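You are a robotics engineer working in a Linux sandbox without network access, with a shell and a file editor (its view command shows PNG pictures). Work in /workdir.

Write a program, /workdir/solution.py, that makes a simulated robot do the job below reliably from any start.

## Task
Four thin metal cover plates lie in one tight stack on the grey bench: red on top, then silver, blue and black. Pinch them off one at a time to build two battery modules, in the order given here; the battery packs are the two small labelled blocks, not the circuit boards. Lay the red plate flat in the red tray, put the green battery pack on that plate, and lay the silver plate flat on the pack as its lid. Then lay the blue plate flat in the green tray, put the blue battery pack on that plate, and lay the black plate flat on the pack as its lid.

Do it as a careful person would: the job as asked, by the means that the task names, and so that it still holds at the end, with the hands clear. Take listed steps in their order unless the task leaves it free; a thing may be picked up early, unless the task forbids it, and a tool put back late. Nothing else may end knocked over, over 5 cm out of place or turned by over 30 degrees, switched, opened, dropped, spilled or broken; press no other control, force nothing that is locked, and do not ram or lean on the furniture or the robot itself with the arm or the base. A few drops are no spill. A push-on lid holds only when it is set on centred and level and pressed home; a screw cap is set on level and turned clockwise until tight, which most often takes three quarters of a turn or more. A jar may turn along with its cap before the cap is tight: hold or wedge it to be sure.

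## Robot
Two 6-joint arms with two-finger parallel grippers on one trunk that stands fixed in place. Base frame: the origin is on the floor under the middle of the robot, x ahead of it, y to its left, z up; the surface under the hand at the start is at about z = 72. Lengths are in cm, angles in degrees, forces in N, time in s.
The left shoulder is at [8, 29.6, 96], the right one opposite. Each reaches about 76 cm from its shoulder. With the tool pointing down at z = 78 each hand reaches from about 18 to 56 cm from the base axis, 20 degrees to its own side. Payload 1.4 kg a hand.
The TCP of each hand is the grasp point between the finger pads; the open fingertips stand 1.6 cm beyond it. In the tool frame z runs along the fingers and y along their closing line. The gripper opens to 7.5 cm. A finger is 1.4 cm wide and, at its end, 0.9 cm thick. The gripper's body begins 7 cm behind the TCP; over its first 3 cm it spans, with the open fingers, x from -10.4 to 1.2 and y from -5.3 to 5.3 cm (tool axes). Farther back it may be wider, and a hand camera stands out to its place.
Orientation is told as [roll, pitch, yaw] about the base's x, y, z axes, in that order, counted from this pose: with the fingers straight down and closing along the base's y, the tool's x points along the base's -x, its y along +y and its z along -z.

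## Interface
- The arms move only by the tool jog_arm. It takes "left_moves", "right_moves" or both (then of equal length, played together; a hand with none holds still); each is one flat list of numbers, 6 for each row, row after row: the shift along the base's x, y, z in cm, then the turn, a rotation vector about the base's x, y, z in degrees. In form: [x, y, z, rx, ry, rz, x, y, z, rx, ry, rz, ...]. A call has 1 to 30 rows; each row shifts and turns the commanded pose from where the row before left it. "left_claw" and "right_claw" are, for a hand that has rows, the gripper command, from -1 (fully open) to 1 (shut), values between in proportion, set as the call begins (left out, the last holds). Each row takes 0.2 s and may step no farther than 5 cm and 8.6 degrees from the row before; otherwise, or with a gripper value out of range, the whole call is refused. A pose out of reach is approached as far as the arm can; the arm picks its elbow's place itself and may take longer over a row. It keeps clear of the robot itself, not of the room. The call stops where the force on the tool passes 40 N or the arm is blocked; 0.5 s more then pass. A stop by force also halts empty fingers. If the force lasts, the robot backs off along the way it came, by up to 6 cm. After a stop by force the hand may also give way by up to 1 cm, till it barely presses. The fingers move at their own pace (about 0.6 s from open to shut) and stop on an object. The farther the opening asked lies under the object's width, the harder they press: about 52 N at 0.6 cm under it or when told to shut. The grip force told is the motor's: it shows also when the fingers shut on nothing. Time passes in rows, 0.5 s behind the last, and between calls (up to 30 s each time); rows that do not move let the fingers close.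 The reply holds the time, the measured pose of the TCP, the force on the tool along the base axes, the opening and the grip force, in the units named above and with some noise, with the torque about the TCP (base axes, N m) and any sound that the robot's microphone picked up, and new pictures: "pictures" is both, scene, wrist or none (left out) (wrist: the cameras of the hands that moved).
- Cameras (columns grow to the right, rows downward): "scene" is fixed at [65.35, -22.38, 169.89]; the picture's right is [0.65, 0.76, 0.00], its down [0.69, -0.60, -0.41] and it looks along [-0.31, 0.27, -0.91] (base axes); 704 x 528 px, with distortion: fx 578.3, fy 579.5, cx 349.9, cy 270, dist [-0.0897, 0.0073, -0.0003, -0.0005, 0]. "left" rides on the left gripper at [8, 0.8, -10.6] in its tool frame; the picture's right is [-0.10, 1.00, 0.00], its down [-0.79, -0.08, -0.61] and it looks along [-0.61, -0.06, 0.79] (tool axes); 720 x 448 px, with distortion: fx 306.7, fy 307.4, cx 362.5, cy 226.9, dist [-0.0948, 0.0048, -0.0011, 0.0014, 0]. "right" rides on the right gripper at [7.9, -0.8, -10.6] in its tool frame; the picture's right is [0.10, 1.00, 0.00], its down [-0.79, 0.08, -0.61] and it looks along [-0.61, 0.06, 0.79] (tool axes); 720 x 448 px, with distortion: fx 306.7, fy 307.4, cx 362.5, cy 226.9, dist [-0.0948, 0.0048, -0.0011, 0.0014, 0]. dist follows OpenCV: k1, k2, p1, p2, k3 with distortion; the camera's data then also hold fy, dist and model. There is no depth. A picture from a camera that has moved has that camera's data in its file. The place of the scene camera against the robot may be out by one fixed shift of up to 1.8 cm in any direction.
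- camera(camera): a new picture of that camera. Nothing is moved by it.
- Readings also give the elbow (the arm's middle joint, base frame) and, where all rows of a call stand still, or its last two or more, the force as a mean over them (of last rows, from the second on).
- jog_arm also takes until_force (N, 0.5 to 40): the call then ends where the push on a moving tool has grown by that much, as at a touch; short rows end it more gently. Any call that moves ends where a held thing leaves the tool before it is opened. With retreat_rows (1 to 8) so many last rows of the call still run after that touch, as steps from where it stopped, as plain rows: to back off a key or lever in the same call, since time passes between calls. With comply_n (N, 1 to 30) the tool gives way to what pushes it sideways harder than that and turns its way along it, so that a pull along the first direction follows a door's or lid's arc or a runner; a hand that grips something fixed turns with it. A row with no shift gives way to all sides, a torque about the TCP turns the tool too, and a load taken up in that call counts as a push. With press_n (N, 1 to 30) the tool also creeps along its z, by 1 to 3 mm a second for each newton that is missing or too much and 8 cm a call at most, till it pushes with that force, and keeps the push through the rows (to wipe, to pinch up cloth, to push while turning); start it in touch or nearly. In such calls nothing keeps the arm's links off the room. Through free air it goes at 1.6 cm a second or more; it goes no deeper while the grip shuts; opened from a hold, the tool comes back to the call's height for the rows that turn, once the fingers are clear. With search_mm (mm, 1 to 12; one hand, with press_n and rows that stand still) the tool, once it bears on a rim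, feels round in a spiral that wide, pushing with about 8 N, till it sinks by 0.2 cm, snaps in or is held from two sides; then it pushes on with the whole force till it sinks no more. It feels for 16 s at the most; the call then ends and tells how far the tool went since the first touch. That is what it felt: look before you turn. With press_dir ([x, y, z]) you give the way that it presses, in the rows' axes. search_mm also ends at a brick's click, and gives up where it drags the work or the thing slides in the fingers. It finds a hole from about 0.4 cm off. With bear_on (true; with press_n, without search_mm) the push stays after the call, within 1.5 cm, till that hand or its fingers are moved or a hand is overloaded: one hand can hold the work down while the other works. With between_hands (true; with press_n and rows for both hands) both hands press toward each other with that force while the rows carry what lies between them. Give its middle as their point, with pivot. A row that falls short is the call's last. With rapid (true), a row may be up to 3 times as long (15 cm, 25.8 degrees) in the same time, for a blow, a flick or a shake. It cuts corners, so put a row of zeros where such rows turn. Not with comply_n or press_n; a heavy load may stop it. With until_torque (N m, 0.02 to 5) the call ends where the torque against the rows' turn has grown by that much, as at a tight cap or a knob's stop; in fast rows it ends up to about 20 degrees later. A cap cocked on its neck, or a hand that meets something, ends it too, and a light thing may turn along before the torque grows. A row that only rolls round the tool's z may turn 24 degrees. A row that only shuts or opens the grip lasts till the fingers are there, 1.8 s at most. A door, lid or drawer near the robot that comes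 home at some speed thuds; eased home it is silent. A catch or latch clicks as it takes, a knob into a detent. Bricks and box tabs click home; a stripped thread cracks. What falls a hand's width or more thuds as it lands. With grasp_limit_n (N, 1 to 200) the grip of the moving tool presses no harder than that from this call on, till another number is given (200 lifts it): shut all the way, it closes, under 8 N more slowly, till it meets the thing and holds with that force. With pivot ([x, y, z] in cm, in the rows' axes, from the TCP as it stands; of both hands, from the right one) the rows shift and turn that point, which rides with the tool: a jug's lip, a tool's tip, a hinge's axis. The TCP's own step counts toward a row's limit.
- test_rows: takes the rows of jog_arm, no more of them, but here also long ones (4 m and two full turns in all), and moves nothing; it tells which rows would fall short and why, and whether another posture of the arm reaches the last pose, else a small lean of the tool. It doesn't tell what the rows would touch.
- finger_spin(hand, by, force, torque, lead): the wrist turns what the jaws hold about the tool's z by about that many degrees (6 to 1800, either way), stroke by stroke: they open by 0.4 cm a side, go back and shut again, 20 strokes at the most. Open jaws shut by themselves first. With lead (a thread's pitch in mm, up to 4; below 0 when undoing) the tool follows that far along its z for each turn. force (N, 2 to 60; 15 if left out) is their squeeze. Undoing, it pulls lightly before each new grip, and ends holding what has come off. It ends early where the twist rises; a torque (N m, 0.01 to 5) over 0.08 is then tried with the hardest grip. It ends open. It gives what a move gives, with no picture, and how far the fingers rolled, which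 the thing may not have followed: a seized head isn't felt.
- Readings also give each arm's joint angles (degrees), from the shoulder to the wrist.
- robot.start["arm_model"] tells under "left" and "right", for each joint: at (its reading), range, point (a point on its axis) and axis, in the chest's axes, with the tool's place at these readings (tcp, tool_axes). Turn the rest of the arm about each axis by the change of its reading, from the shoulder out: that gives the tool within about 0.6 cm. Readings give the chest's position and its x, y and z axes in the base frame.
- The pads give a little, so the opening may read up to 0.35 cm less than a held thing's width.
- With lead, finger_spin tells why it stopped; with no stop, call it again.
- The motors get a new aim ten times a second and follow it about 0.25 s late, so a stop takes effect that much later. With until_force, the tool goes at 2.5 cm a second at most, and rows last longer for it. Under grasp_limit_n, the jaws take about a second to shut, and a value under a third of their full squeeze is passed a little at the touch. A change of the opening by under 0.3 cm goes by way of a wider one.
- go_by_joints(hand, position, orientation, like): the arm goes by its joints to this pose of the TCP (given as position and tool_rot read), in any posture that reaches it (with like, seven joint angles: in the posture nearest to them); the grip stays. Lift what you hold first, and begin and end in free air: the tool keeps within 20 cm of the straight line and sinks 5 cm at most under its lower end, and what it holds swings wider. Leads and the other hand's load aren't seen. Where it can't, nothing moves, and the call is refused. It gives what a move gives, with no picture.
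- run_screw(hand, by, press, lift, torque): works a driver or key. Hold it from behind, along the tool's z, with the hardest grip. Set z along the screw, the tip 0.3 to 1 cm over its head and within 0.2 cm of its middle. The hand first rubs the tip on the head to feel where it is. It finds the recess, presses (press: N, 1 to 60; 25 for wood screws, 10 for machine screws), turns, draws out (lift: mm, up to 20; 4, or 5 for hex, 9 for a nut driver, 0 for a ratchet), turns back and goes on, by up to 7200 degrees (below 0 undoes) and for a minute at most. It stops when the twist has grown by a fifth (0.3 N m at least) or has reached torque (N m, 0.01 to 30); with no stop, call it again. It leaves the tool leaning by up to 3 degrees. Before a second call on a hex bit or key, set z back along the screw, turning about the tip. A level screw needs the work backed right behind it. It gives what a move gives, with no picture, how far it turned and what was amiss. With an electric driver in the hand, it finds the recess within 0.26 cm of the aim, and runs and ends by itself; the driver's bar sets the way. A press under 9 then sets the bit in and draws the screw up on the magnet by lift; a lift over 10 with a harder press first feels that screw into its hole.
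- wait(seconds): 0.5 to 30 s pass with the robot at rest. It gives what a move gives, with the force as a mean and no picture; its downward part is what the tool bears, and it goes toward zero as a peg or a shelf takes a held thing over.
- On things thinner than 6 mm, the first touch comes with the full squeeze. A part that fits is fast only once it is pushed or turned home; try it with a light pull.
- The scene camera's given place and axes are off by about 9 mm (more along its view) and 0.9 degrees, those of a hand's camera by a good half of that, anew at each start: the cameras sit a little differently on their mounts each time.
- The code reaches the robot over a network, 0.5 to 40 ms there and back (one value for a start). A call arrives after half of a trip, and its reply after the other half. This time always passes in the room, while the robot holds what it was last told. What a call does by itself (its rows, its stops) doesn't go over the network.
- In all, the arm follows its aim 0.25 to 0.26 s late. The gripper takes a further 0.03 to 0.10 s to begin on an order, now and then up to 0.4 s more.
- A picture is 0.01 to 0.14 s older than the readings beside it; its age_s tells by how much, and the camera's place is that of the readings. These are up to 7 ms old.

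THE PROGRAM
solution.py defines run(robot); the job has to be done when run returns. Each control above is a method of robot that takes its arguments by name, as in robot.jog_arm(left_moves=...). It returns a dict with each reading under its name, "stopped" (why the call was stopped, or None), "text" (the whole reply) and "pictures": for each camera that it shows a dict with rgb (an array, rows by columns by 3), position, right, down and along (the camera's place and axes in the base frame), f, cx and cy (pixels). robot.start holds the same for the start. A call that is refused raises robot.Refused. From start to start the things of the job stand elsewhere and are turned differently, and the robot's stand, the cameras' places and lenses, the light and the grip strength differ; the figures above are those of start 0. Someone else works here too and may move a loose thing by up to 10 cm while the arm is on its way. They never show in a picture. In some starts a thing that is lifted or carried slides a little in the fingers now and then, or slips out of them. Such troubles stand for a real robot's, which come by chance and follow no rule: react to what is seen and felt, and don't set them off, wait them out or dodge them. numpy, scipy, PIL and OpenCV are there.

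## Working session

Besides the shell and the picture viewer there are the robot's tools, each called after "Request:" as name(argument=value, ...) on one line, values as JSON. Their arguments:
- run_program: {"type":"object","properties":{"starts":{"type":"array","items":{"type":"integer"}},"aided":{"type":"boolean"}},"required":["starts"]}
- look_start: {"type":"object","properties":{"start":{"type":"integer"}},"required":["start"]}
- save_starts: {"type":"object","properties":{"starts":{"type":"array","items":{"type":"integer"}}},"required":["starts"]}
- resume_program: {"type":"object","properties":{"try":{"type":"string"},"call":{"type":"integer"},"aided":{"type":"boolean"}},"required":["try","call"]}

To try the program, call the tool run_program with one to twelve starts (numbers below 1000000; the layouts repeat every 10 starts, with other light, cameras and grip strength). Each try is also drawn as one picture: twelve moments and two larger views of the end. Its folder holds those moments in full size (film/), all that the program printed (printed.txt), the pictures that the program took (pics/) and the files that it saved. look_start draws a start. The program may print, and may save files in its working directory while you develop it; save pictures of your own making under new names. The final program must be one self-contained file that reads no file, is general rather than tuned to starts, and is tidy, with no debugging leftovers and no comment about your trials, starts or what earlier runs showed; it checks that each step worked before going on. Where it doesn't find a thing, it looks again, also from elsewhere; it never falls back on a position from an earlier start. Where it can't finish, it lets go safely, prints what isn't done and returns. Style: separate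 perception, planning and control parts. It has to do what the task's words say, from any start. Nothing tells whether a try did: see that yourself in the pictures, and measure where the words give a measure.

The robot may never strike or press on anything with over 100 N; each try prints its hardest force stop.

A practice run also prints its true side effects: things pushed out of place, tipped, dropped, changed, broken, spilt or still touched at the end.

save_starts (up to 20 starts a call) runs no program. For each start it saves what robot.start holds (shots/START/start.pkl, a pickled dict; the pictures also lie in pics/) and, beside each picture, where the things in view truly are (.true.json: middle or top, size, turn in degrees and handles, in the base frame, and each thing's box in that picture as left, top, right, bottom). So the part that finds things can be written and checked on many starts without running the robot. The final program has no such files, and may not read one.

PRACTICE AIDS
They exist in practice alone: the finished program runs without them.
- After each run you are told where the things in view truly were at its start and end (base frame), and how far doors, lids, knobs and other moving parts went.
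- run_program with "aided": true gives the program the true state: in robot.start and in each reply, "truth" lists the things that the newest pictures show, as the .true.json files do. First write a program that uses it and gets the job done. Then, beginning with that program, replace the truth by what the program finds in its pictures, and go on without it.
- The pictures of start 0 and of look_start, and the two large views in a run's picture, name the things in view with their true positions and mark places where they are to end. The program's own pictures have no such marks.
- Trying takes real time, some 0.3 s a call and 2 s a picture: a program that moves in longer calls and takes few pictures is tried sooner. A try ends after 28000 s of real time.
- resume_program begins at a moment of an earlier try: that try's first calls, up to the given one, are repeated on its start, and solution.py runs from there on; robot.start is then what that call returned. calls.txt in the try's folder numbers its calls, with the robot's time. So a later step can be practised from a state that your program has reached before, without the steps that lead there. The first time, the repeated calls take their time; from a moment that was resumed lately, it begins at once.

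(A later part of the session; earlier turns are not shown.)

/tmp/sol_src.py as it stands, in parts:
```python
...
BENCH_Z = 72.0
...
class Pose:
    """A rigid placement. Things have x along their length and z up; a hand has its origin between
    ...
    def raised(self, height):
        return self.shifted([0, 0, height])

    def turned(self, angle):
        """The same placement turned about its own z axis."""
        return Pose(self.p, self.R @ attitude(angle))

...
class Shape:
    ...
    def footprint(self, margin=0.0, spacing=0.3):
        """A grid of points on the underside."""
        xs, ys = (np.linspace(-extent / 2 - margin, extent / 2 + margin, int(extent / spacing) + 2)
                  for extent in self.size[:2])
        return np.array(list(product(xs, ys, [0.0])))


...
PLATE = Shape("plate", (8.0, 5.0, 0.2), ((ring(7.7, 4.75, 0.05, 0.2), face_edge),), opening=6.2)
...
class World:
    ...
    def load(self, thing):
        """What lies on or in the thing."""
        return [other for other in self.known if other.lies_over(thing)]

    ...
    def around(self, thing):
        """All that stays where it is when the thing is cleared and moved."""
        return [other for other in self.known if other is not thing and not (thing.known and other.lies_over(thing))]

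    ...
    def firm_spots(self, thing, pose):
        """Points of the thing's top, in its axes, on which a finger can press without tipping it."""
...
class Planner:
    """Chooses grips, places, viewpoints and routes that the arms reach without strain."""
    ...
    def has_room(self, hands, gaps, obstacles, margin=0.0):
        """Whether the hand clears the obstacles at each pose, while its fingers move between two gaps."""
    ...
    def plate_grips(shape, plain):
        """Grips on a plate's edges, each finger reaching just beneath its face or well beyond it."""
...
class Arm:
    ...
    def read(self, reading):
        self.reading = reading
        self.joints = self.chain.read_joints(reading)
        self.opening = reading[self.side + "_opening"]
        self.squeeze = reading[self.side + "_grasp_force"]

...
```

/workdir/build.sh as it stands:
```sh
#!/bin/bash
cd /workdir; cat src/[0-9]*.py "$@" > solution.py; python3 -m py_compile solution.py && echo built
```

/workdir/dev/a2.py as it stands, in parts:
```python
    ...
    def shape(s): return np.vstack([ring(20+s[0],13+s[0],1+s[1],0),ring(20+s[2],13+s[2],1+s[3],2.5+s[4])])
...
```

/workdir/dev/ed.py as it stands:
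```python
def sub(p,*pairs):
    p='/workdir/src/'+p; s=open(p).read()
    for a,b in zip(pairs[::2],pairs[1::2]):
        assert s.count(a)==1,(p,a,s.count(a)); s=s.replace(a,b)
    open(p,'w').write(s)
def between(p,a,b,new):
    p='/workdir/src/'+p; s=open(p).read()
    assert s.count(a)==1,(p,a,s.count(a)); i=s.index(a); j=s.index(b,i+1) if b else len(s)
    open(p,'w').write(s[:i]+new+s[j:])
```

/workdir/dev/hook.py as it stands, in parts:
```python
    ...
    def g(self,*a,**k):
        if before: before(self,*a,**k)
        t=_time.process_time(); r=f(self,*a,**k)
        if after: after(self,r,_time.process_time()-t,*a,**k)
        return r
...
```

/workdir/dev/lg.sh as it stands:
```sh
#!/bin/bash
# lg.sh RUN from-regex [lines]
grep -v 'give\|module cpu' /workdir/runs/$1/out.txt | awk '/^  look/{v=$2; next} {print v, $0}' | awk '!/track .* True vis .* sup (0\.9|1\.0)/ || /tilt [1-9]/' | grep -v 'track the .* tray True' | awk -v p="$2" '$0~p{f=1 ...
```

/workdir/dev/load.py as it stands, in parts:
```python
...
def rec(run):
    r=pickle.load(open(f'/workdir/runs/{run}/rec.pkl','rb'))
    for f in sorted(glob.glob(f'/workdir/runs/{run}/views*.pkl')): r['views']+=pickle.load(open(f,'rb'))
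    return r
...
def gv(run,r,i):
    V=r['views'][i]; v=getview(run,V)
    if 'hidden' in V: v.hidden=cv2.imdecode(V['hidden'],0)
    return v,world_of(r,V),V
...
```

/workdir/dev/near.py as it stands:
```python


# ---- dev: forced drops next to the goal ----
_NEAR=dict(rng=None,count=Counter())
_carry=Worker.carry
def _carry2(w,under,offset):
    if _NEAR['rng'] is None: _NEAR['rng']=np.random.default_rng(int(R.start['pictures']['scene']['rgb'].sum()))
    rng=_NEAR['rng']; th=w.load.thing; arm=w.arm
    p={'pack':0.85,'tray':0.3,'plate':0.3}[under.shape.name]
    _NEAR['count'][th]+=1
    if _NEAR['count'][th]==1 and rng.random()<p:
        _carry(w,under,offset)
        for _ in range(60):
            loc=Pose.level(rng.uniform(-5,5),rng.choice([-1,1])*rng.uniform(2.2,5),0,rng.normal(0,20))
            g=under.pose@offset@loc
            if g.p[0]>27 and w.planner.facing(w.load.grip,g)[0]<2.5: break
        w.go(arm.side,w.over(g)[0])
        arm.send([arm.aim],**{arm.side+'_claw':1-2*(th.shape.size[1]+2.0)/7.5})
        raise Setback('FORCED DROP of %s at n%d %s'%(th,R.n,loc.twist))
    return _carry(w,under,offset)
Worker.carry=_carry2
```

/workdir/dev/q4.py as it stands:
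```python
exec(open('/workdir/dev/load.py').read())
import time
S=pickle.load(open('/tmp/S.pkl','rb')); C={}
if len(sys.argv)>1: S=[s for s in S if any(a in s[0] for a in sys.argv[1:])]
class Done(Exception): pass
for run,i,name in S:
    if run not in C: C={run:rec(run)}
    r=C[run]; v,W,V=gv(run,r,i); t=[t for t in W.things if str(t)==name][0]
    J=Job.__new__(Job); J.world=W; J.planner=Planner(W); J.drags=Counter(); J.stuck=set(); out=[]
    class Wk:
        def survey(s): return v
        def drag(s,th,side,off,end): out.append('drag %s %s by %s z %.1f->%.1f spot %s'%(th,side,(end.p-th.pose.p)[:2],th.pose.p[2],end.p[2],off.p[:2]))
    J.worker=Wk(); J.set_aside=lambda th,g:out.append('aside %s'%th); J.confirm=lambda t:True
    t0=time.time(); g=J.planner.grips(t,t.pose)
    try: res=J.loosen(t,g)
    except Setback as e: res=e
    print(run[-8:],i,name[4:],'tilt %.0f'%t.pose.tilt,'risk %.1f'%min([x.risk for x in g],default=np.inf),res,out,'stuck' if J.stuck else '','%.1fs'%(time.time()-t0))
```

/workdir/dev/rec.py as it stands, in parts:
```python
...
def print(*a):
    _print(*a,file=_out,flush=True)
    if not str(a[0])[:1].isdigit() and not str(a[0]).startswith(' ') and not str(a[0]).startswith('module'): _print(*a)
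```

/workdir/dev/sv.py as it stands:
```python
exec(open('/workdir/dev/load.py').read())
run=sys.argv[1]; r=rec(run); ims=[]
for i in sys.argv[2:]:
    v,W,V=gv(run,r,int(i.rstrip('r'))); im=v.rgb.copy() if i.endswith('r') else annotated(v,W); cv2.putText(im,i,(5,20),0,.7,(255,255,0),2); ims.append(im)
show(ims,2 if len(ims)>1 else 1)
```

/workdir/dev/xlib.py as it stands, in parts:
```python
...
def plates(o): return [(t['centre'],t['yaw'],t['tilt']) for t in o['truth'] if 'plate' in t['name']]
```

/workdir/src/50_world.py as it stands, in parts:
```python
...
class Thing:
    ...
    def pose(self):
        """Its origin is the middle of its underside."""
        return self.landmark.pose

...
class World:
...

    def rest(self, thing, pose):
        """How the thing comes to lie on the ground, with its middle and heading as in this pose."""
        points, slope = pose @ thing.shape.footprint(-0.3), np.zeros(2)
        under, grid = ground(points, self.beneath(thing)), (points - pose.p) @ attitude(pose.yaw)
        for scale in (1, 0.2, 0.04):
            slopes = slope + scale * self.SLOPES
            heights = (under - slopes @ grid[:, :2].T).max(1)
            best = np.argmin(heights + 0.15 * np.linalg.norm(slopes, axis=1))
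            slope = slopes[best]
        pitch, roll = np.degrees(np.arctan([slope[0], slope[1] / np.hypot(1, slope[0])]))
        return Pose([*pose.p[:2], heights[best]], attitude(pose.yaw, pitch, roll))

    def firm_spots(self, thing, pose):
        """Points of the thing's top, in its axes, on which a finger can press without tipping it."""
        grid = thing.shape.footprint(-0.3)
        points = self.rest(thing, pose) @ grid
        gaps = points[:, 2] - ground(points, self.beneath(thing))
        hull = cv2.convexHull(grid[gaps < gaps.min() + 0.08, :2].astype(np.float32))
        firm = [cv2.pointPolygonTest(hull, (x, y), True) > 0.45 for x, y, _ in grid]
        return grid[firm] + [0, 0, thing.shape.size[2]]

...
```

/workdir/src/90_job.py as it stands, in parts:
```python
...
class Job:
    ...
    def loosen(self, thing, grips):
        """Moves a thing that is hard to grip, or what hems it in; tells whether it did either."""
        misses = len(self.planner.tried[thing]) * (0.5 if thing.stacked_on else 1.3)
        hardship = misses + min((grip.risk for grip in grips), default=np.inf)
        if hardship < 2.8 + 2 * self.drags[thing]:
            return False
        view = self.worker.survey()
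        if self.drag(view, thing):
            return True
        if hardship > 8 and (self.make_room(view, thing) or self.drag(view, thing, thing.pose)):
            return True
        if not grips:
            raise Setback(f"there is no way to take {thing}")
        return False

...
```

View /workdir/pics/a.png

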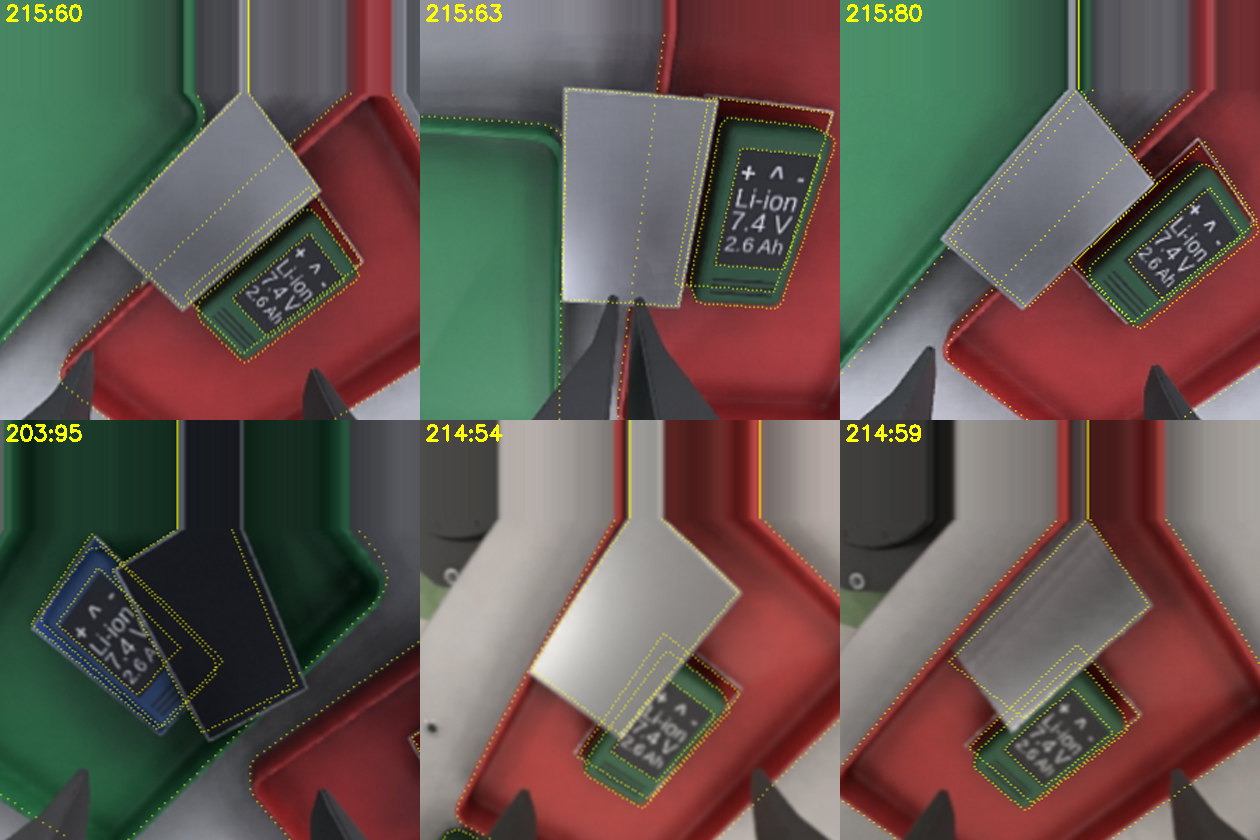

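```bash
cd /workdir; cat > /tmp/e.py <<'E'
exec(open('/workdir/dev/ed.py').read())
sub('50_world.py',
'''    def rest(self, thing, pose):''','''    def rest(self, thing, pose, margin=-0.3):''',
'''pose @ thing.shape.footprint(-0.3), np.zeros(2)''','''pose @ thing.shape.footprint(margin), np.zeros(2)''',
'''        """Points of the thing's top, in its axes, on which a finger can press without tipping it."""
        grid = thing.shape.footprint(-0.3)
        points = self.rest(thing, pose) @ grid
''','''        """Points of the thing's top, in its axes, on which a finger can press without tipping it.
        Its height tells whether its very edge is borne."""
        margin = min((-0.3, 0.2), key=lambda margin: abs(self.rest(thing, pose, margin).p[2] - pose.p[2]))
        grid = thing.shape.footprint(margin)
        points = self.rest(thing, pose, margin) @ grid
''')
sub('90_job.py',
'''        if hardship < 2.8 + 2 * self.drags[thing]:
''','''        perched = thing.pose.p[2] > BENCH_Z + 2
        if hardship < 2.8 + 2 * self.drags[thing] + 3.5 * perched:
''')
E
python3 /tmp/e.py; python3 dev/q4.py 036_ 019_start40 019_start48 018_
```

```text
_start38 34 silver plate tilt 20 risk 6.0 True ['drag the silver plate left by [1.41 0.51] z 73.2->73.4 spot [ 0.69 -0.39]']  4.4s
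_start38 64 silver plate tilt 0 risk 7.6 True ['drag the silver plate left by [-1.5  0. ] z 72.0->72.0 spot [0.69 1.16]']  6.6s
_start40 30 silver plate tilt 12 risk inf True ['drag the silver plate right by [ 2.35 -0.86] z 72.6->72.0 spot [ 0.14 -0.13]']  6.6s
_start40 34 silver plate tilt 0 risk inf True ['drag the silver plate right by [ 2.35 -0.86] z 72.0->72.0 spot [-0.41  1.16]']  7.1s
_start40 39 silver plate tilt 0 risk inf True ['drag the silver plate right by [1.5 0. ] z 72.0->72.0 spot [ 0.14 -0.13]']  4.9s
_start40 44 silver plate tilt 0 risk inf True ['drag the silver plate right by [ 1.92 -1.61] z 72.0->72.0 spot [-1.23 -1.16]']  6.6s
_start40 62 silver plate tilt 0 risk 3.8 True ['drag the silver plate right by [1.15 0.96] z 72.0->72.0 spot [0.69 1.16]']  5.1s
_start40 67 silver plate tilt 0 risk 7.8 True ['drag the silver plate right by [1.5 0. ] z 72.0->72.0 spot [ 0.14 -0.13]']  5.2s
_start40 98 black plate tilt 6 risk 3.5 False []  1.1s
_start48 23 red plate tilt 18 risk 5.0 True ['drag the red plate left by [-1.25  2.17] z 73.6->72.4 spot [ 1.23 -0.91]']  2.9s
start200 53 black plate tilt 21 risk 2.7 False []  0.6s
start203 17 red plate tilt 6 risk 3.5 True ['drag the red plate right by [-3.5  0. ] z 72.5->72.5 spot [2.33 0.13]']  2.8s
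start203 53 silver plate tilt 2 risk 4.0 True ['drag the silver plate right by [-7.  0.] z 72.1->72.0 spot [0.41 1.16]']  2.3s
start203 96 black plate tilt 1 risk inf True ['drag the black plate left by [-0.87  4.92] z 74.3->74.5 spot [1.78 0.91]']  2.7s
start206 44 silver plate tilt 2 risk inf True ['aside the green pack'] stuck 2.3s
start206 54 silver plate tilt 0 risk inf True ['drag the red plate left by [5. 0.] z 72.4->72.4 spot [-0.69 -1.16]'] stuck 2.6s
start211 20 red plate tilt 0 risk inf True ['drag the red plate left by [-1.92  1.61] z 72.4->72.4 spot [0.96 1.16]']  2.8s
start211 68 black plate tilt 0 risk inf True ['drag the blue plate right by [ 4.7  -1.71] z 72.4->72.4 spot [-0.41 -1.16]'] stuck 2.9s
start214 34 green pack tilt 46 risk 7.1 True ['drag the green pack left by [ 6.89 -5.79] z 73.5->72.0 spot [-0.06 -0.6 ]']  2.2s
start214 55 silver plate tilt 3 risk 3.5 False []  0.8s
start214 60 silver plate tilt 23 risk inf True ['drag the green pack left by [ 3.83 -3.21] z 72.5->72.5 spot [0.53 0.62]'] stuck 3.9s
start214 81 silver plate tilt 2 risk inf True ['drag the silver plate left by [2.5 0. ] z 72.5->72.5 spot [-0.14 -1.16]']  2.8s
start214 127 black plate tilt 20 risk 3.6 True ['drag the black plate right by [0.26 1.48] z 73.7->73.8 spot [ 2.7  -0.43]']  1.1s
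start214 136 black plate tilt 18 risk inf True ['drag the black plate right by [0.26 1.48] z 73.5->73.8 spot [-2.06 -1.42]']  0.7s
start215 21 red plate tilt 27 risk inf True ['drag the red plate left by [-1.75  3.03] z 73.5->72.4 spot [-0.14  1.16]']  3.4s
start215 26 red plate tilt 0 risk inf True ['drag the red plate left by [-1.25  2.17] z 72.4->72.4 spot [-0.69  1.16]']  3.6s
start215 38 green pack tilt 3 risk 7.2 False []  1.2s
start215 43 green pack tilt 0 risk inf True ['drag the green pack left by [ 6.58 -2.39] z 72.4->72.5 spot [ 2.13 -0.62]']  1.7s
start215 61 silver plate tilt 0 risk inf True ['drag the green pack left by [3.83 3.21] z 72.6->72.5 spot [0.8  0.62]'] stuck 3.7s
start215 66 silver plate tilt 0 risk inf True ['drag the green pack left by [-2.5   4.33] z 72.6->72.4 spot [-0.27  0.62]'] stuck 3.3s
start215 71 silver plate tilt 0 risk 5.9 False []  0.7s
start215 76 silver plate tilt 0 risk 2.3 False []  0.9s
```

```bash
cd /workdir; cat > /tmp/t.py <<'E'
exec(open('/workdir/dev/load.py').read())
for run,i,name in (('036_start215',61,'silver'),('036_start203',96,'black'),('036_start214',136,'black')):
    r=rec(run); v,W,V=gv(run,r,i); t=W.plates[name]; P=Planner(W)
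    print(t.pose.twist,[x.pose.twist for x in W.trays.values()],W.packs['blue'].pose.p)
    for m in (-.3,0,.2,.4): print(m,W.rest(t,t.pose,m).twist)
    print(len(W.firm_spots(t,t.pose)))
    ways=[replace(g,closing=turn@g.closing) for g in P.plate_grips(PLATE,False) for turn in (Pose(),Pose().turned(180))]
    ok=P.has_room([(t.pose@g.closing).raised(-0.25*(not g.shallow)) for g in ways],(4.4,6.2),W.around(t))
    print(len(ways),ok.sum(),sum(g.shallow for g in compress(ways,ok)),[ (g.closing.twist,) for g in compress(ways,ok) if not g.shallow][:3])
    print([T['centre'] for T in V['truth'] if 'plate' in T['name']])
E
python3 /tmp/t.py
```

```text
[33.7  -4.3  74.53 -0.34  0.06  1.35] [array([35.5 ,  2.8 , 72.03,  0.09,  0.02,  0.92]), array([ 41.38, -13.16,  72.01,   0.29,   0.  ,   0.4 ])] [49.61 22.51 72.  ]
-0.3 [33.7  -4.3  73.95 41.41  0.49  1.29]
0 [33.7  -4.3  74.53 -0.34 -0.    1.35]
0.2 [33.7  -4.3  74.53 -0.34 -0.    1.35]
0.4 [33.7  -4.3  74.53 -0.34 -0.    1.35]
190
642 0 0 []
[[34.4, 0.8, 72.5], [34.4, -4.1, 74.6], [44.0, -27.0, 72.3], [44.0, -27.0, 72.1]]
[37.65 -2.76 74.27 -0.5  -0.95 73.84] [array([ 32.16,  10.99,  72.02,  -0.22,  -0.08, 175.55]), array([41.26, -5.01, 72.03,  0.19, -0.12,  3.19])] [40.51 -4.87 72.59]
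-0.3 [37.65 -2.76 74.68 -4.31 -6.46 73.6 ]
0 [37.65 -2.76 74.69 -3.59 -5.   73.7 ]
0.2 [37.65 -2.76 74.7  -3.3  -4.78 73.71]
0.4 [37.65 -2.76 74.71 -2.94 -4.05 73.75]
39
642 0 0 []
[[30.6, 10.4, 72.5], [30.4, 10.5, 74.9], [41.3, -5.9, 72.5], [37.8, -3.8, 74.8]]
[ 37.85 -12.3   73.54 -16.4  -16.34 132.18] [array([33.47, 11.08, 72.03, -0.04, -0.12, 92.08]), array([ 42.95, -10.8 ,  72.03,   0.02,  -0.07,  -1.64])] [ 42.69 -10.27  72.56]
-0.3 [ 37.85 -12.3   73.76 -22.36  -6.47 132.63]
0 [ 37.85 -12.3   74.67  -2.24  -1.86 132.56]
0.2 [ 37.85 -12.3   74.67  -2.07  -1.46 132.56]
0.4 [ 37.85 -12.3   74.67  -2.07  -1.46 132.56]
1
642 27 27 []
[[33.9, 11.4, 72.5], [33.7, 11.3, 74.9], [43.2, -10.8, 72.5], [38.0, -12.3, 73.9]]
```

```bash
cd /workdir; ./build.sh dev/rec.py dev/hook.py dev/near.py
```

```text
built
```

Request:
run_program(starts=[206,211,214,217], aided=true)

```text
start 206: the simulator could not run this start; take another

start 211: the simulator could not run this start; take another

start 214: the simulator could not run this start; take another

start 217: the simulator could not run this start; take another
```

```bash
cd /workdir; df -h /workdir /tmp; du -sh runs shots; free -m; ps aux --sort=-%cpu | head -5 | cut -c1-150; ls runs | tail -6; ls -la solution.py
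```

```text
Filesystem      Size  Used Avail Use% Mounted on
/dev/vda        252G  4.9G   77G   6% /
/dev/vda        252G  4.9G   77G   6% /
3.0G	runs
426M	shots
               total        used        free      shared  buff/cache   available
Mem:            3987         279        3800          13          63        3707
Swap:              0           0           0
USER       PID %CPU %MEM    VSZ   RSS TTY      STAT START   TIME COMMAND
root         1  0.4  0.3  68804 13984 ?        S<Ll Dec21   2:31 /process_api --firecracker-init --addr 0.0.0.0:2024 --max-ws-buffer-size 32768 --bloc
root      6979  0.0  0.0      0     0 ?        I    00:37   0:01 [kworker/0:2-cgroup_free]
root      6929  0.0  0.0      0     0 ?        I    00:17   0:00 [kworker/1:0-virtio_vsock]
036_start200
036_start203
036_start206
036_start211
036_start214
036_start215
-rw-r--r-- 1 agent agent 103848 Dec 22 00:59 solution.py
```

Request:
run_program(starts=[216], aided=true)

```text
start 216: the program ran to its end; ended at 1008 s after 354 calls; force stops 0; side effects: none; picture: runs/038_start216/film.png
truly, at the start (base frame, cm): aluminium plate middle [44.0, -27.0, 72.7], turned -90.0 degrees; red rework tray middle [43.3, 8.1, 73.2], turned 19.0 degrees; battery pack middle [33.9, 29.2, 73.1], turned 43.0 degrees; aluminium plate middle [44.0, -27.0, 72.5], turned -90.0 degrees; aluminium plate middle [44.0, -27.0, 72.3], turned -90.0 degrees; green pass tray middle [47.2, -12.3, 73.2], turned -4.0 degrees; battery pack middle [60.3, 13.8, 73.1], turned -31.0 degrees; aluminium plate middle [44.0, -27.0, 72.1], turned -90.0 degrees; inspect button middle [65.0, 37.0, 78.7], slid to -0.0 (shut 0.0, open 0.4); circuit board middle [58.0, -27.0, 72.9], turned -86.0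 degrees; engrave button middle [65.0, 45.0, 78.7], slid to -0.0 (shut 0.0, open 0.4); reset button middle [73.0, 34.5, 78.7], slid to -0.0 (shut 0.0, open 0.4); hex key middle [65.5, -31.0, 72.2], turned -85.0 degrees
truly, at the end (base frame, cm): aluminium plate middle [41.5, 7.0, 72.5], turned -57.0 degrees; red rework tray middle [43.1, 8.0, 73.2], turned 19.0 degrees; battery pack middle [41.3, 7.0, 73.7], turned 33.0 degrees; aluminium plate middle [44.0, -27.0, 72.5], turned -90.0 degrees; aluminium plate middle [44.0, -27.0, 72.3], turned -90.0 degrees; green pass tray middle [47.2, -12.3, 73.2], turned -4.0 degrees; battery pack middle [60.3, 13.8, 73.1], turned -31.0 degrees; aluminium plate middle [44.0, -27.0, 72.1], turned -90.0 degrees; flash button middle [59.2, -49.0, 77.2], slid to -0.0 (shut 0.0, open 0.4); test button middle [59.2, -44.0, 77.2], slid to -0.0 (shut 0.0, open 0.4); engrave button middle [65.0, 45.0, 78.7], slid to -0.0 (shut 0.0, open 0.4); main switch middle [65.0, 55.0, 79.1], turned to 0.0 degrees (shut 0.0, open 90.0); inspect button middle [65.0, 37.0, 78.7], slid to -0.0 (shut 0.0, open 0.4); circuit board middle [58.0, -27.0, 72.9], turned -86.0 degrees; tester lid clamp middle [67.1, -61.8, 81.7], turned to 90.0 degrees (shut 0.0, open 90.0); hex key middle [65.5, -31.0, 72.2], turned -85.0 degrees
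truly, parts that move: inspect button slides from 0 (shut) to 4 (open) mm: -0 at the start, -0 to -0 on the way, -0 at the end; engrave button slides from 0 (shut) to 4 (open) mm: -0 at the start, -0 to -0 on the way, -0 at the end; reset button slides from 0 (shut) to 4 (open) mm: -0 at the start, -0 to -0 on the way, -0 at the end; main switch turns from 0 (shut) to 90 (open) degrees: 0 at the start, 0 to 0 on the way, 0 at the end; flash button slides from 0 (shut) to 4 (open) mm: -0 at the start, -0 to -0 on the way, -0 at the end; test button slides from 0 (shut) to 4 (open) mm: -0 at the start, -0 to -0 on the way, -0 at the end; tester lid clamp turns from 0 (shut) to 90 (open) degrees: 90 at the start, 90 to 90 on the way, 90 at the end; kitchen scale tare button slides from 0 (shut) to 2 (open) mm: -0 at the start, -0 to -0 on the way, -0 at the end
the red plate is not where it was
the green pack is not where it was
the green pack is not where it was
the green pack is not where it was
the green pack is not where it was
the green pack is not where it was
the green pack is not where it was
the green pack is not where it was
the red plate is not where it was
DRAG the green pack n273 [41.83  7.75 72.6 ] tilt 0 to [43.74  9.36 72.4 ]
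ASIDE the green pack False
the red plate is not where it was
the green pack is not where it was
Not done: the silver plate on the green pack.
Not done: the blue plate on the green tray.
Not done: the blue pack on the blue plate.
Not done: the black plate on the blue pack.
end n354 t1008 cpu 327
```

```bash
cd /workdir; bash dev/lg.sh 038_start216 "TAKE the red" 130
```

```text
v10  TAKE the red plate n26 t85 right shallow risk 0.6 strain 0.0 [  0.    0.    0.1   0.    0.  180. ]
v13   felt -0.59 deeper 0.00 [ 0.    0.   -0.59 -0.43  0.   -0.  ]
v13     shut [ 0.06 -0.09 -0.02] 4.92 21.0
v13   pinch True n52 t124 [ 0.06 -0.09 -0.02 -0.07  0.05 -0.01] 4.92 21.0
v15   let go n61 t139 [ 0.23  0.05 -0.01  0.02 -0.21 -0.07]
v16   RESULT the red plate [-0.29 -0.02 -0.01 -0.06  0.02 -0.44]
v16     track the red tray False vis 0.86 sup 0.51 sur 4 err [-1.01  0.4   0.06] yaw 1 tilt 0/0
v16     seek the red tray  True cpu 0.5 merit 0.92 vis 0.85 at [43.59  8.91 72.  ] err [0.5  0.93 0.05] yaw -0 tilt 0/0
v17 the red plate is not where it was
v17  FIND the red plate n70 [37.96 45.96  3.89 11.89]
v17     track the green tray False vis 0.79 sup 0.48 sur 11 err [-0.93  0.31  0.05] yaw 1 tilt 0/0
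v17     seek the green tray  True cpu 0.5 merit 0.93 vis 0.78 at [ 47.84 -11.33  72.  ] err [0.63 0.97 0.05] yaw 0 tilt 0/0
v18     seek the red plate  True cpu 1.2 merit 1.00 vis 1.00 at [42.14  7.99 72.4 ] err [ 0.62  1.01 -0.  ] yaw -0 tilt 0/0
v20  TAKE the green pack n78 t174 left deep risk 0.0 strain 0.0 [  0.    0.    0.6   0.    0.  180. ]
v23   clasp True n93 t196 [ 0.01  0.02  0.2  -0.04  0.1   0.04] 3.72 38.9
v24   let go n101 t211 [-0.1  -0.14 -0.13 -0.21  0.26  0.17]
v25   RESULT the green pack [ 0.1   0.16  0.   -0.01 -0.04 -0.23]
v25     track the red tray False vis 0.62 sup 0.43 sur 1 err [0.56 0.93 0.07] yaw -0 tilt 0/0
v25     seek the red tray  True cpu 0.5 merit 0.85 vis 0.59 at [41.8   8.35 72.  ] err [-1.3   0.35  0.05] yaw 1 tilt 0/0
v26 the green pack is not where it was
v26  FIND the green pack n111 [36.08 44.08  3.44 11.44]
v26     track the red tray False vis 0.64 sup 0.55 sur 11 err [-1.3   0.5   0.05] yaw 1 tilt 0/0
v26     seek the red tray  True cpu 0.5 merit 0.89 vis 0.67 at [43.57  8.58 72.  ] err [0.47 0.58 0.05] yaw -0 tilt 0/0
v27     seek the green pack  True cpu 1.8 merit 0.99 vis 1.00 at [41.76  7.52 72.58] err [ 0.48  0.62 -0.02] yaw 0 tilt 0/0
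v28     track the red plate False  err [ 0.48  0.47 -0.03] yaw -1 tilt 0/0
v28     seek the red plate  False cpu 2.4 merit 0.36 vis 0.70 at [37.51  4.39 74.5 ] 
v28     track the red tray False vis 0.75 sup 0.49 sur 8 err [0.53 0.7  0.05] yaw -0 tilt 0/0
v28     seek the red tray  True cpu 0.6 merit 0.91 vis 0.72 at [41.8   8.49 72.  ] err [-1.3   0.5   0.05] yaw 1 tilt 0/0
v29 the green pack is not where it was
v29  FIND the green pack n123 [36.05 44.05  3.43 11.43]
v29     track the red tray False vis 0.65 sup 0.54 sur 10 err [-1.3   0.48  0.05] yaw 1 tilt 0/0
v29     seek the red tray  True cpu 0.6 merit 0.89 vis 0.68 at [43.54  8.59 72.  ] err [0.44 0.58 0.05] yaw -0 tilt 0/0
v30     seek the green pack  True cpu 2.2 merit 0.99 vis 1.00 at [41.74  7.53 72.59] err [ 0.45  0.63 -0.01] yaw 0 tilt 0/0
v31     track the red plate False  err [ 0.38  0.36 -0.02] yaw -1 tilt 0/0
v31     seek the red plate  False cpu 3.9 merit 0.35 vis 0.71 at [37.52  4.39 74.5 ] 
v31     track the red tray False vis 0.76 sup 0.49 sur 8 err [0.52 0.7  0.05] yaw 0 tilt 0/0
v31     seek the red tray  True cpu 0.6 merit 0.91 vis 0.73 at [41.8   8.47 72.  ] err [-1.29  0.48  0.05] yaw 1 tilt 0/0
v32 the green pack is not where it was
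v32  FIND the green pack n135 [36.06 44.06  3.42 11.42]
v32     track the red tray False vis 0.64 sup 0.54 sur 10 err [-1.3   0.47  0.05] yaw 1 tilt 0/0
v32     seek the red tray  True cpu 0.7 merit 0.88 vis 0.67 at [43.53  8.59 72.  ] err [0.43 0.59 0.05] yaw -0 tilt 0/0
v33     seek the green pack  True cpu 2.2 merit 0.99 vis 1.00 at [41.73  7.53 72.59] err [ 0.44  0.62 -0.01] yaw 0 tilt 0/0
v34     track the red plate False  err [ 0.29  0.25 -0.02] yaw -1 tilt 0/0
v34     seek the red plate  False cpu 3.7 merit 0.36 vis 0.72 at [37.52  4.37 74.49] 
v34     track the red tray False vis 0.76 sup 0.50 sur 9 err [0.52 0.69 0.05] yaw 0 tilt 0/0
v34     seek the red tray  True cpu 0.7 merit 0.91 vis 0.72 at [41.8   8.48 72.  ] err [-1.3   0.49  0.05] yaw 1 tilt 0/0
v35 the green pack is not where it was
v35  FIND the green pack n147 [36.05 44.05  3.43 11.43]
v35     track the red tray False vis 0.64 sup 0.55 sur 10 err [-1.3   0.48  0.05] yaw 1 tilt 0/0
v35     seek the red tray  True cpu 0.8 merit 0.88 vis 0.67 at [43.55  8.6  72.  ] err [0.45 0.6  0.05] yaw -0 tilt 0/0
v36     seek the green pack  True cpu 2.4 merit 0.99 vis 1.00 at [41.74  7.54 72.6 ] err [ 0.45  0.64 -0.  ] yaw 0 tilt 0/0
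v37     track the red plate False  err [ 0.21  0.18 -0.01] yaw -1 tilt 0/0
v37     seek the red plate  False cpu 3.8 merit 0.37 vis 0.73 at [37.5   4.38 74.5 ] 
v37     track the red tray False vis 0.76 sup 0.49 sur 9 err [0.51 0.69 0.05] yaw 0 tilt 0/0
v37     seek the red tray  True cpu 0.8 merit 0.91 vis 0.72 at [41.79  8.47 72.  ] err [-1.31  0.48  0.05] yaw 1 tilt 0/0
v38 the green pack is not where it was
v38  FIND the green pack n159 [36.04 44.04  3.42 11.42]
v38     track the red tray False vis 0.64 sup 0.54 sur 10 err [-1.31  0.47  0.05] yaw 1 tilt 0/0
v38     seek the red tray  True cpu 0.7 merit 0.88 vis 0.67 at [43.56  8.59 72.  ] err [0.45 0.59 0.05] yaw -0 tilt 0/0
v39     seek the green pack  True cpu 2.2 merit 0.99 vis 1.00 at [41.75  7.52 72.6 ] err [0.46 0.62 0.  ] yaw 0 tilt 0/0
v40     track the red plate False  err [ 0.15  0.08 -0.01] yaw -1 tilt 0/0
v40     seek the red plate  False cpu 3.9 merit 0.38 vis 0.70 at [37.53  4.36 74.5 ] 
v40     track the red tray False vis 0.76 sup 0.49 sur 8 err [0.53 0.69 0.05] yaw 0 tilt 0/0
v40     seek the red tray  True cpu 0.7 merit 0.91 vis 0.73 at [41.81  8.46 72.  ] err [-1.29  0.46  0.05] yaw 1 tilt 0/0
v41 the green pack is not where it was
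v41  FIND the green pack n171 [36.06 44.06  3.4  11.4 ]
v41     track the red tray False vis 0.65 sup 0.53 sur 11 err [-1.29  0.45  0.05] yaw 1 tilt 0/0
v41     seek the red tray  True cpu 0.8 merit 0.89 vis 0.68 at [43.57  8.55 72.  ] err [0.46 0.55 0.05] yaw -0 tilt 0/0
v42     seek the green pack  True cpu 2.1 merit 1.00 vis 1.00 at [41.76  7.48 72.61] err [0.47 0.58 0.01] yaw 0 tilt 0/0
v43     track the red plate False  err [ 0.08 -0.05 -0.  ] yaw -1 tilt 0/0
v43     seek the red plate  False cpu 3.9 merit 0.34 vis 0.68 at [37.52  4.33 74.5 ] 
v43     track the red tray False vis 0.75 sup 0.49 sur 9 err [0.53 0.66 0.05] yaw 0 tilt 0/0
v43     seek the red tray  True cpu 0.8 merit 0.91 vis 0.72 at [41.78  8.45 72.  ] err [-1.32  0.46  0.05] yaw 1 tilt 0/0
v44 the green pack is not where it was
v44  FIND the green pack n183 [36.02 44.02  3.4  11.4 ]
v44     track the red tray False vis 0.64 sup 0.55 sur 9 err [-1.32  0.45  0.05] yaw 1 tilt 0/0
v44     seek the red tray  True cpu 0.8 merit 0.89 vis 0.68 at [43.54  8.6  72.  ] err [0.44 0.6  0.05] yaw -0 tilt 0/0
v45     seek the green pack  True cpu 2.5 merit 1.00 vis 1.00 at [41.73  7.53 72.61] err [0.44 0.62 0.01] yaw 0 tilt 0/0
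v46     track the red plate False  err [-0.01 -0.1  -0.  ] yaw -2 tilt 0/0
v46     seek the red plate  False cpu 3.9 merit 0.36 vis 0.75 at [37.52  4.35 74.5 ] 
v47     track the red plate False  err [-0.01 -0.1  -0.  ] yaw -2 tilt 0/0
v47     seek the red plate  False cpu 4.7 merit 0.49 vis 0.93 at [35.97  8.6  74.51] 
v47     track the red plate False  err [-0.01 -0.1  -0.  ] yaw -2 tilt 0/0
v47 the red plate is not where it was
v47  FIND the red plate n193 [30.49 52.49 -4.1  17.9 ]
v48     seek the red plate  False cpu 3.7 merit 0.51 vis 0.87 at [35.93  8.36 74.51] 
v49     seek the red plate  False cpu 3.2 merit 0.45 vis 1.00 at [50.44  7.13 74.51] 
v50     seek the red plate  False cpu 4.0 merit 0.34 vis 0.97 at [50.34  6.64 74.51] 
v51     seek the red plate  False cpu 3.6 merit 0.29 vis 0.74 at [51.48  8.64 74.51] 
v52     seek the red plate  False cpu 4.3 merit 0.53 vis 0.79 at [37.29  4.14 74.51] 
v53     seek the red plate  False cpu 3.3 merit 0.53 vis 0.83 at [36.01  8.77 74.51] 
v54     seek the red plate  False cpu 4.0 merit 0.42 vis 1.00 at [50.26  6.9  74.52] 
v55     seek the red plate  False cpu 3.8 merit 0.38 vis 1.00 at [50.38  6.84 74.51] 
v56     seek the red plate  False cpu 4.0 merit 0.44 vis 1.00 at [50.42  6.56 74.51] 
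v57     seek the red plate  False cpu 3.7 merit 0.25 vis 1.00 at [49.9  13.2  74.51] 
v58     seek the red plate  False cpu 4.0 merit 0.57 vis 0.83 at [37.26  3.95 74.51] 
v59     seek the red plate  False cpu 4.0 merit 0.53 vis 0.84 at [35.93  8.5  74.5 ] 
v60     seek the red plate  False cpu 7.8 merit 0.58 vis 0.75 at [37.46  3.36 74.51] 
v60     track the red tray False vis 0.86 sup 0.34 sur 3 err [0.56 0.67 0.06] yaw -0 tilt 0/0
v60     seek the red tray  True cpu 1.1 merit 0.83 vis 0.86 at [41.76  8.19 72.  ] err [-1.32  0.18  0.05] yaw 1 tilt 0/0
v61     seek the red plate  False cpu 4.2 merit 0.50 vis 0.91 at [35.85  3.3  74.5 ] 
v62     seek the red plate  False cpu 4.8 merit 0.46 vis 1.00 at [48.13 12.6  74.5 ] 
v62     track the red tray False vis 0.62 sup 0.56 sur 4 err [-1.23  0.17  0.05] yaw 1 tilt 0/0
v62     seek the red tray  True cpu 1.0 merit 0.89 vis 0.67 at [43.58  8.55 72.  ] err [0.48 0.55 0.05] yaw -0 tilt 0/0
v63     seek the red plate  False cpu 3.9 merit 0.43 vis 1.00 at [51.29  8.7  74.5 ] 
v64     seek the red plate  False cpu 3.6 merit 0.17 vis 1.00 at [49.97 13.2  74.5 ] 
v64     track the red tray False vis 0.85 sup 0.30 sur 5 err [0.53 0.55 0.05] yaw -0 tilt 0/0
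v64     seek the red tray  True cpu 1.0 merit 0.85 vis 0.86 at [41.6   8.26 72.  ] err [-1.49  0.26  0.05] yaw 1 tilt 0/0
v64     track the green tray False vis 0.77 sup 0.44 sur 9 err [0.59 0.7  0.06] yaw -0 tilt 0/0
v64     seek the green tray  True cpu 1.0 merit 0.90 vis 0.71 at [ 46.15 -11.88  72.  ] err [-1.06  0.43  0.05] yaw 1 tilt 0/0
v65     seek the red plate  False cpu 3.9 merit 0.60 vis 0.75 at [33.9   7.75 74.51] 
v66     seek the red plate  False cpu 4.3 merit 0.55 vis 0.70 at [35.84  3.15 74.5 ] 
v66     track the red tray False vis 0.91 sup 0.57 sur 4 err [-1.38  0.22  0.05] yaw 1 tilt 0/0
v66     seek the red tray  True cpu 1.1 merit 0.96 vis 0.90 at [43.53  8.69 72.  ] err [0.44 0.69 0.05] yaw -0 tilt 0/0
v66     track the green tray False vis 0.55 sup 0.38 sur 3 err [-0.98  0.34  0.05] yaw 1 tilt 0/0
v66     seek the green tray  False cpu 0.2  
v67     seek the red plate  False cpu 4.1 merit 0.56 vis 0.82 at [35.83  8.54 74.5 ] 
v68     seek the red plate  False cpu 4.6 merit 0.34 vis 1.00 at [50.31  7.02 74.51] 
v68     track the red tray False vis 0.56 sup 0.45 sur 0 err [0.44 0.69 0.05] yaw -0 tilt 0/0
v68     seek the red tray  True cpu 1.0 merit 0.89 vis 0.67 at [41.72  8.15 72.  ] err [-1.38  0.16  0.05] yaw 1 tilt 0/0
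v69     seek the red plate  False cpu 3.4 merit 0.52 vis 0.74 at [33.82  7.61 74.51] 
v69     track the red tray False vis 0.81 sup 0.44 sur 1 err [-1.38  0.16  0.05] yaw 1 tilt 0/0
v69     seek the red tray  True cpu 1.0 merit 0.93 vis 0.80 at [43.67  8.74 72.  ] err [0.57 0.72 0.06] yaw -0 tilt 0/0
v70     seek the red plate  True cpu 3.8 merit 0.63 vis 0.60 at [37.29  4.18 74.5 ] err [-4.22 -2.8   2.1 ] yaw -15 tilt 0/0
v70     track the green tray False vis 0.70 sup 0.35 sur 11 err [-0.96  0.33  0.05] yaw 1 tilt 0/0
v70     seek the green tray  True cpu 0.9 merit 0.87 vis 0.64 at [ 47.88 -11.39  72.  ] err [0.68 0.9  0.05] yaw 0 tilt 0/0
v71     track the red plate False vis 0.82 sup 0.47 sur 3 err [-4.22 -2.78  2.1 ] yaw -15 tilt 0/0
v71     seek the red plate  False cpu 4.3 merit 0.48 vis 0.81 at [37.46  4.41 74.5 ] 
v71     track the red plate True vis 0.82 sup 0.44 sur 3 err [-4.1  -2.65  2.1 ] yaw -15 tilt 0/0
v72   dragplan the green pack   cpu 2.0 ('left', array([   0.  ,    0.62,    2.2 ,   -0.11,    0.05, -123.55]))
```

```bash
cd /workdir; grep -v give runs/038_start216/out.txt | head -50 | cut -c1-170; python3 dev/sv.py 038_start216 1 2 5 6 8 9
```

```text
  look v0 scene n5 t9 cpu 0.1
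    seek the red tray  True cpu 0.5 merit 1.00 vis 1.00 at [45.07  9.72 72.  ] err [0.97 1.   0.05] yaw -0 tilt 0/0
    seek the green tray  True cpu 0.5 merit 1.00 vis 1.00 at [ 47.92 -11.66  72.  ] err [0.57 0.77 0.05] yaw -0 tilt 0/0
    seek the green pack  True cpu 9.8 merit 0.80 vis 1.00 at [34.66 30.15 72.  ] err [ 0.69  0.94 -0.  ] yaw 0 tilt 0/0
    seek the blue pack  True cpu 3.6 merit 0.99 vis 1.00 at [60.98 14.65 72.  ] err [0.8  0.68 0.  ] yaw 1 tilt 0/0
    seek the red plate  True cpu 6.1 merit 1.05 vis 1.00 at [ 44.68 -26.34  72.6 ] err [0.76 0.68 0.  ] yaw -0 tilt 0/0
  look v1 left n7 t36 cpu 0.2
  look v2 left n9 t39 cpu 0.2
  look v3 left n11 t45 cpu 0.2
  look v4 left n13 t50 cpu 0.2
  look v5 left n15 t53 cpu 0.1
    track the red tray True vis 0.72 sup 0.74 sur 1 err [0.81 0.28 0.05] yaw -0 tilt 0/0
    track the green tray False vis 0.65 sup 0.47 sur 10 err [0.83 0.29 0.05] yaw -0 tilt 0/0
    seek the green tray  True cpu 0.5 merit 0.85 vis 0.58 at [ 46.53 -13.24  72.  ] err [-0.87 -0.2   0.05] yaw 0 tilt 0/0
  look v6 right n18 t64 cpu 0.9
    track the red tray False vis 0.90 sup 0.49 sur 5 err [1.   0.48 0.05] yaw 0 tilt 0/0
    seek the red tray  True cpu 0.4 merit 0.83 vis 0.90 at [42.33  7.1  72.  ] err [-0.96 -1.02  0.05] yaw -1 tilt 0/0
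  look v7 right n20 t68 cpu 0.6
  look v8 right n22 t74 cpu 0.2
  look v9 right n24 t80 cpu 0.2
  look v10 right n26 t85 cpu 0.2
  module cpu 2.0 [ -2.    0.    0.4  -0.   -0.  105. ]
 TAKE the red plate n26 t85 right shallow risk 0.6 strain 0.0 [  0.    0.    0.1   0.    0.  180. ]
  look v11 right n29 t92 cpu 0.1
    track the red plate True vis 0.89 sup 1.00 sur 14 err [-0.57  0.38  0.  ] yaw 0 tilt 0/0
  look v12 right n31 t95 cpu 0.1
    track the red plate True vis 1.00 sup 1.00 sur 1 err [-0.66  0.35 -0.  ] yaw 0 tilt 0/0
  look v13 right n49 t118 cpu 0.1
    track the red plate True vis 0.84 sup 1.00 sur 1 err [-0.67  0.37 -0.  ] yaw 0 tilt 0/0
  felt -0.59 deeper 0.00 [ 0.    0.   -0.59 -0.43  0.   -0.  ]
    shut [ 0.06 -0.09 -0.02] 4.92 21.0
  pinch True n52 t124 [ 0.06 -0.09 -0.02 -0.07  0.05 -0.01] 4.92 21.0
  look v14 right n55 t128 cpu 0.1
  look v15 right n57 t132 cpu 0.3
  let go n61 t139 [ 0.23  0.05 -0.01  0.02 -0.21 -0.07]
  look v16 right n66 t145 cpu 0.2
    track the red plate True vis 1.00 sup 1.00 sur 1 err [-1.05  0.32 -0.  ] yaw 0 tilt 0/0
  RESULT the red plate [-0.29 -0.02 -0.01 -0.06  0.02 -0.44]
    track the red tray False vis 0.86 sup 0.51 sur 4 err [-1.01  0.4   0.06] yaw 1 tilt 0/0
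    seek the red tray  True cpu 0.5 merit 0.92 vis 0.85 at [43.59  8.91 72.  ] err [0.5  0.93 0.05] yaw -0 tilt 0/0
  look v17 left n70 t158 cpu 0.7
    track the red plate True vis 1.00 sup 1.00 sur 3 err [ 0.46  0.89 -0.02] yaw -1 tilt 0/0
the red plate is not where it was
 FIND the red plate n70 [37.96 45.96  3.89 11.89]
    track the green tray False vis 0.79 sup 0.48 sur 11 err [-0.93  0.31  0.05] yaw 1 tilt 0/0
    seek the green tray  True cpu 0.5 merit 0.93 vis 0.78 at [ 47.84 -11.33  72.  ] err [0.63 0.97 0.05] yaw 0 tilt 0/0
  look v18 left n73 t163 cpu 1.0
    seek the red plate  True cpu 1.2 merit 1.00 vis 1.00 at [42.14  7.99 72.4 ] err [ 0.62  1.01 -0.  ] yaw -0 tilt 0/0
  look v19 left n75 t168 cpu 0.4
    track the red plate True vis 1.00 sup 1.00 sur 2 err [ 0.62  0.99 -0.  ] yaw -0 tilt 0/0
```

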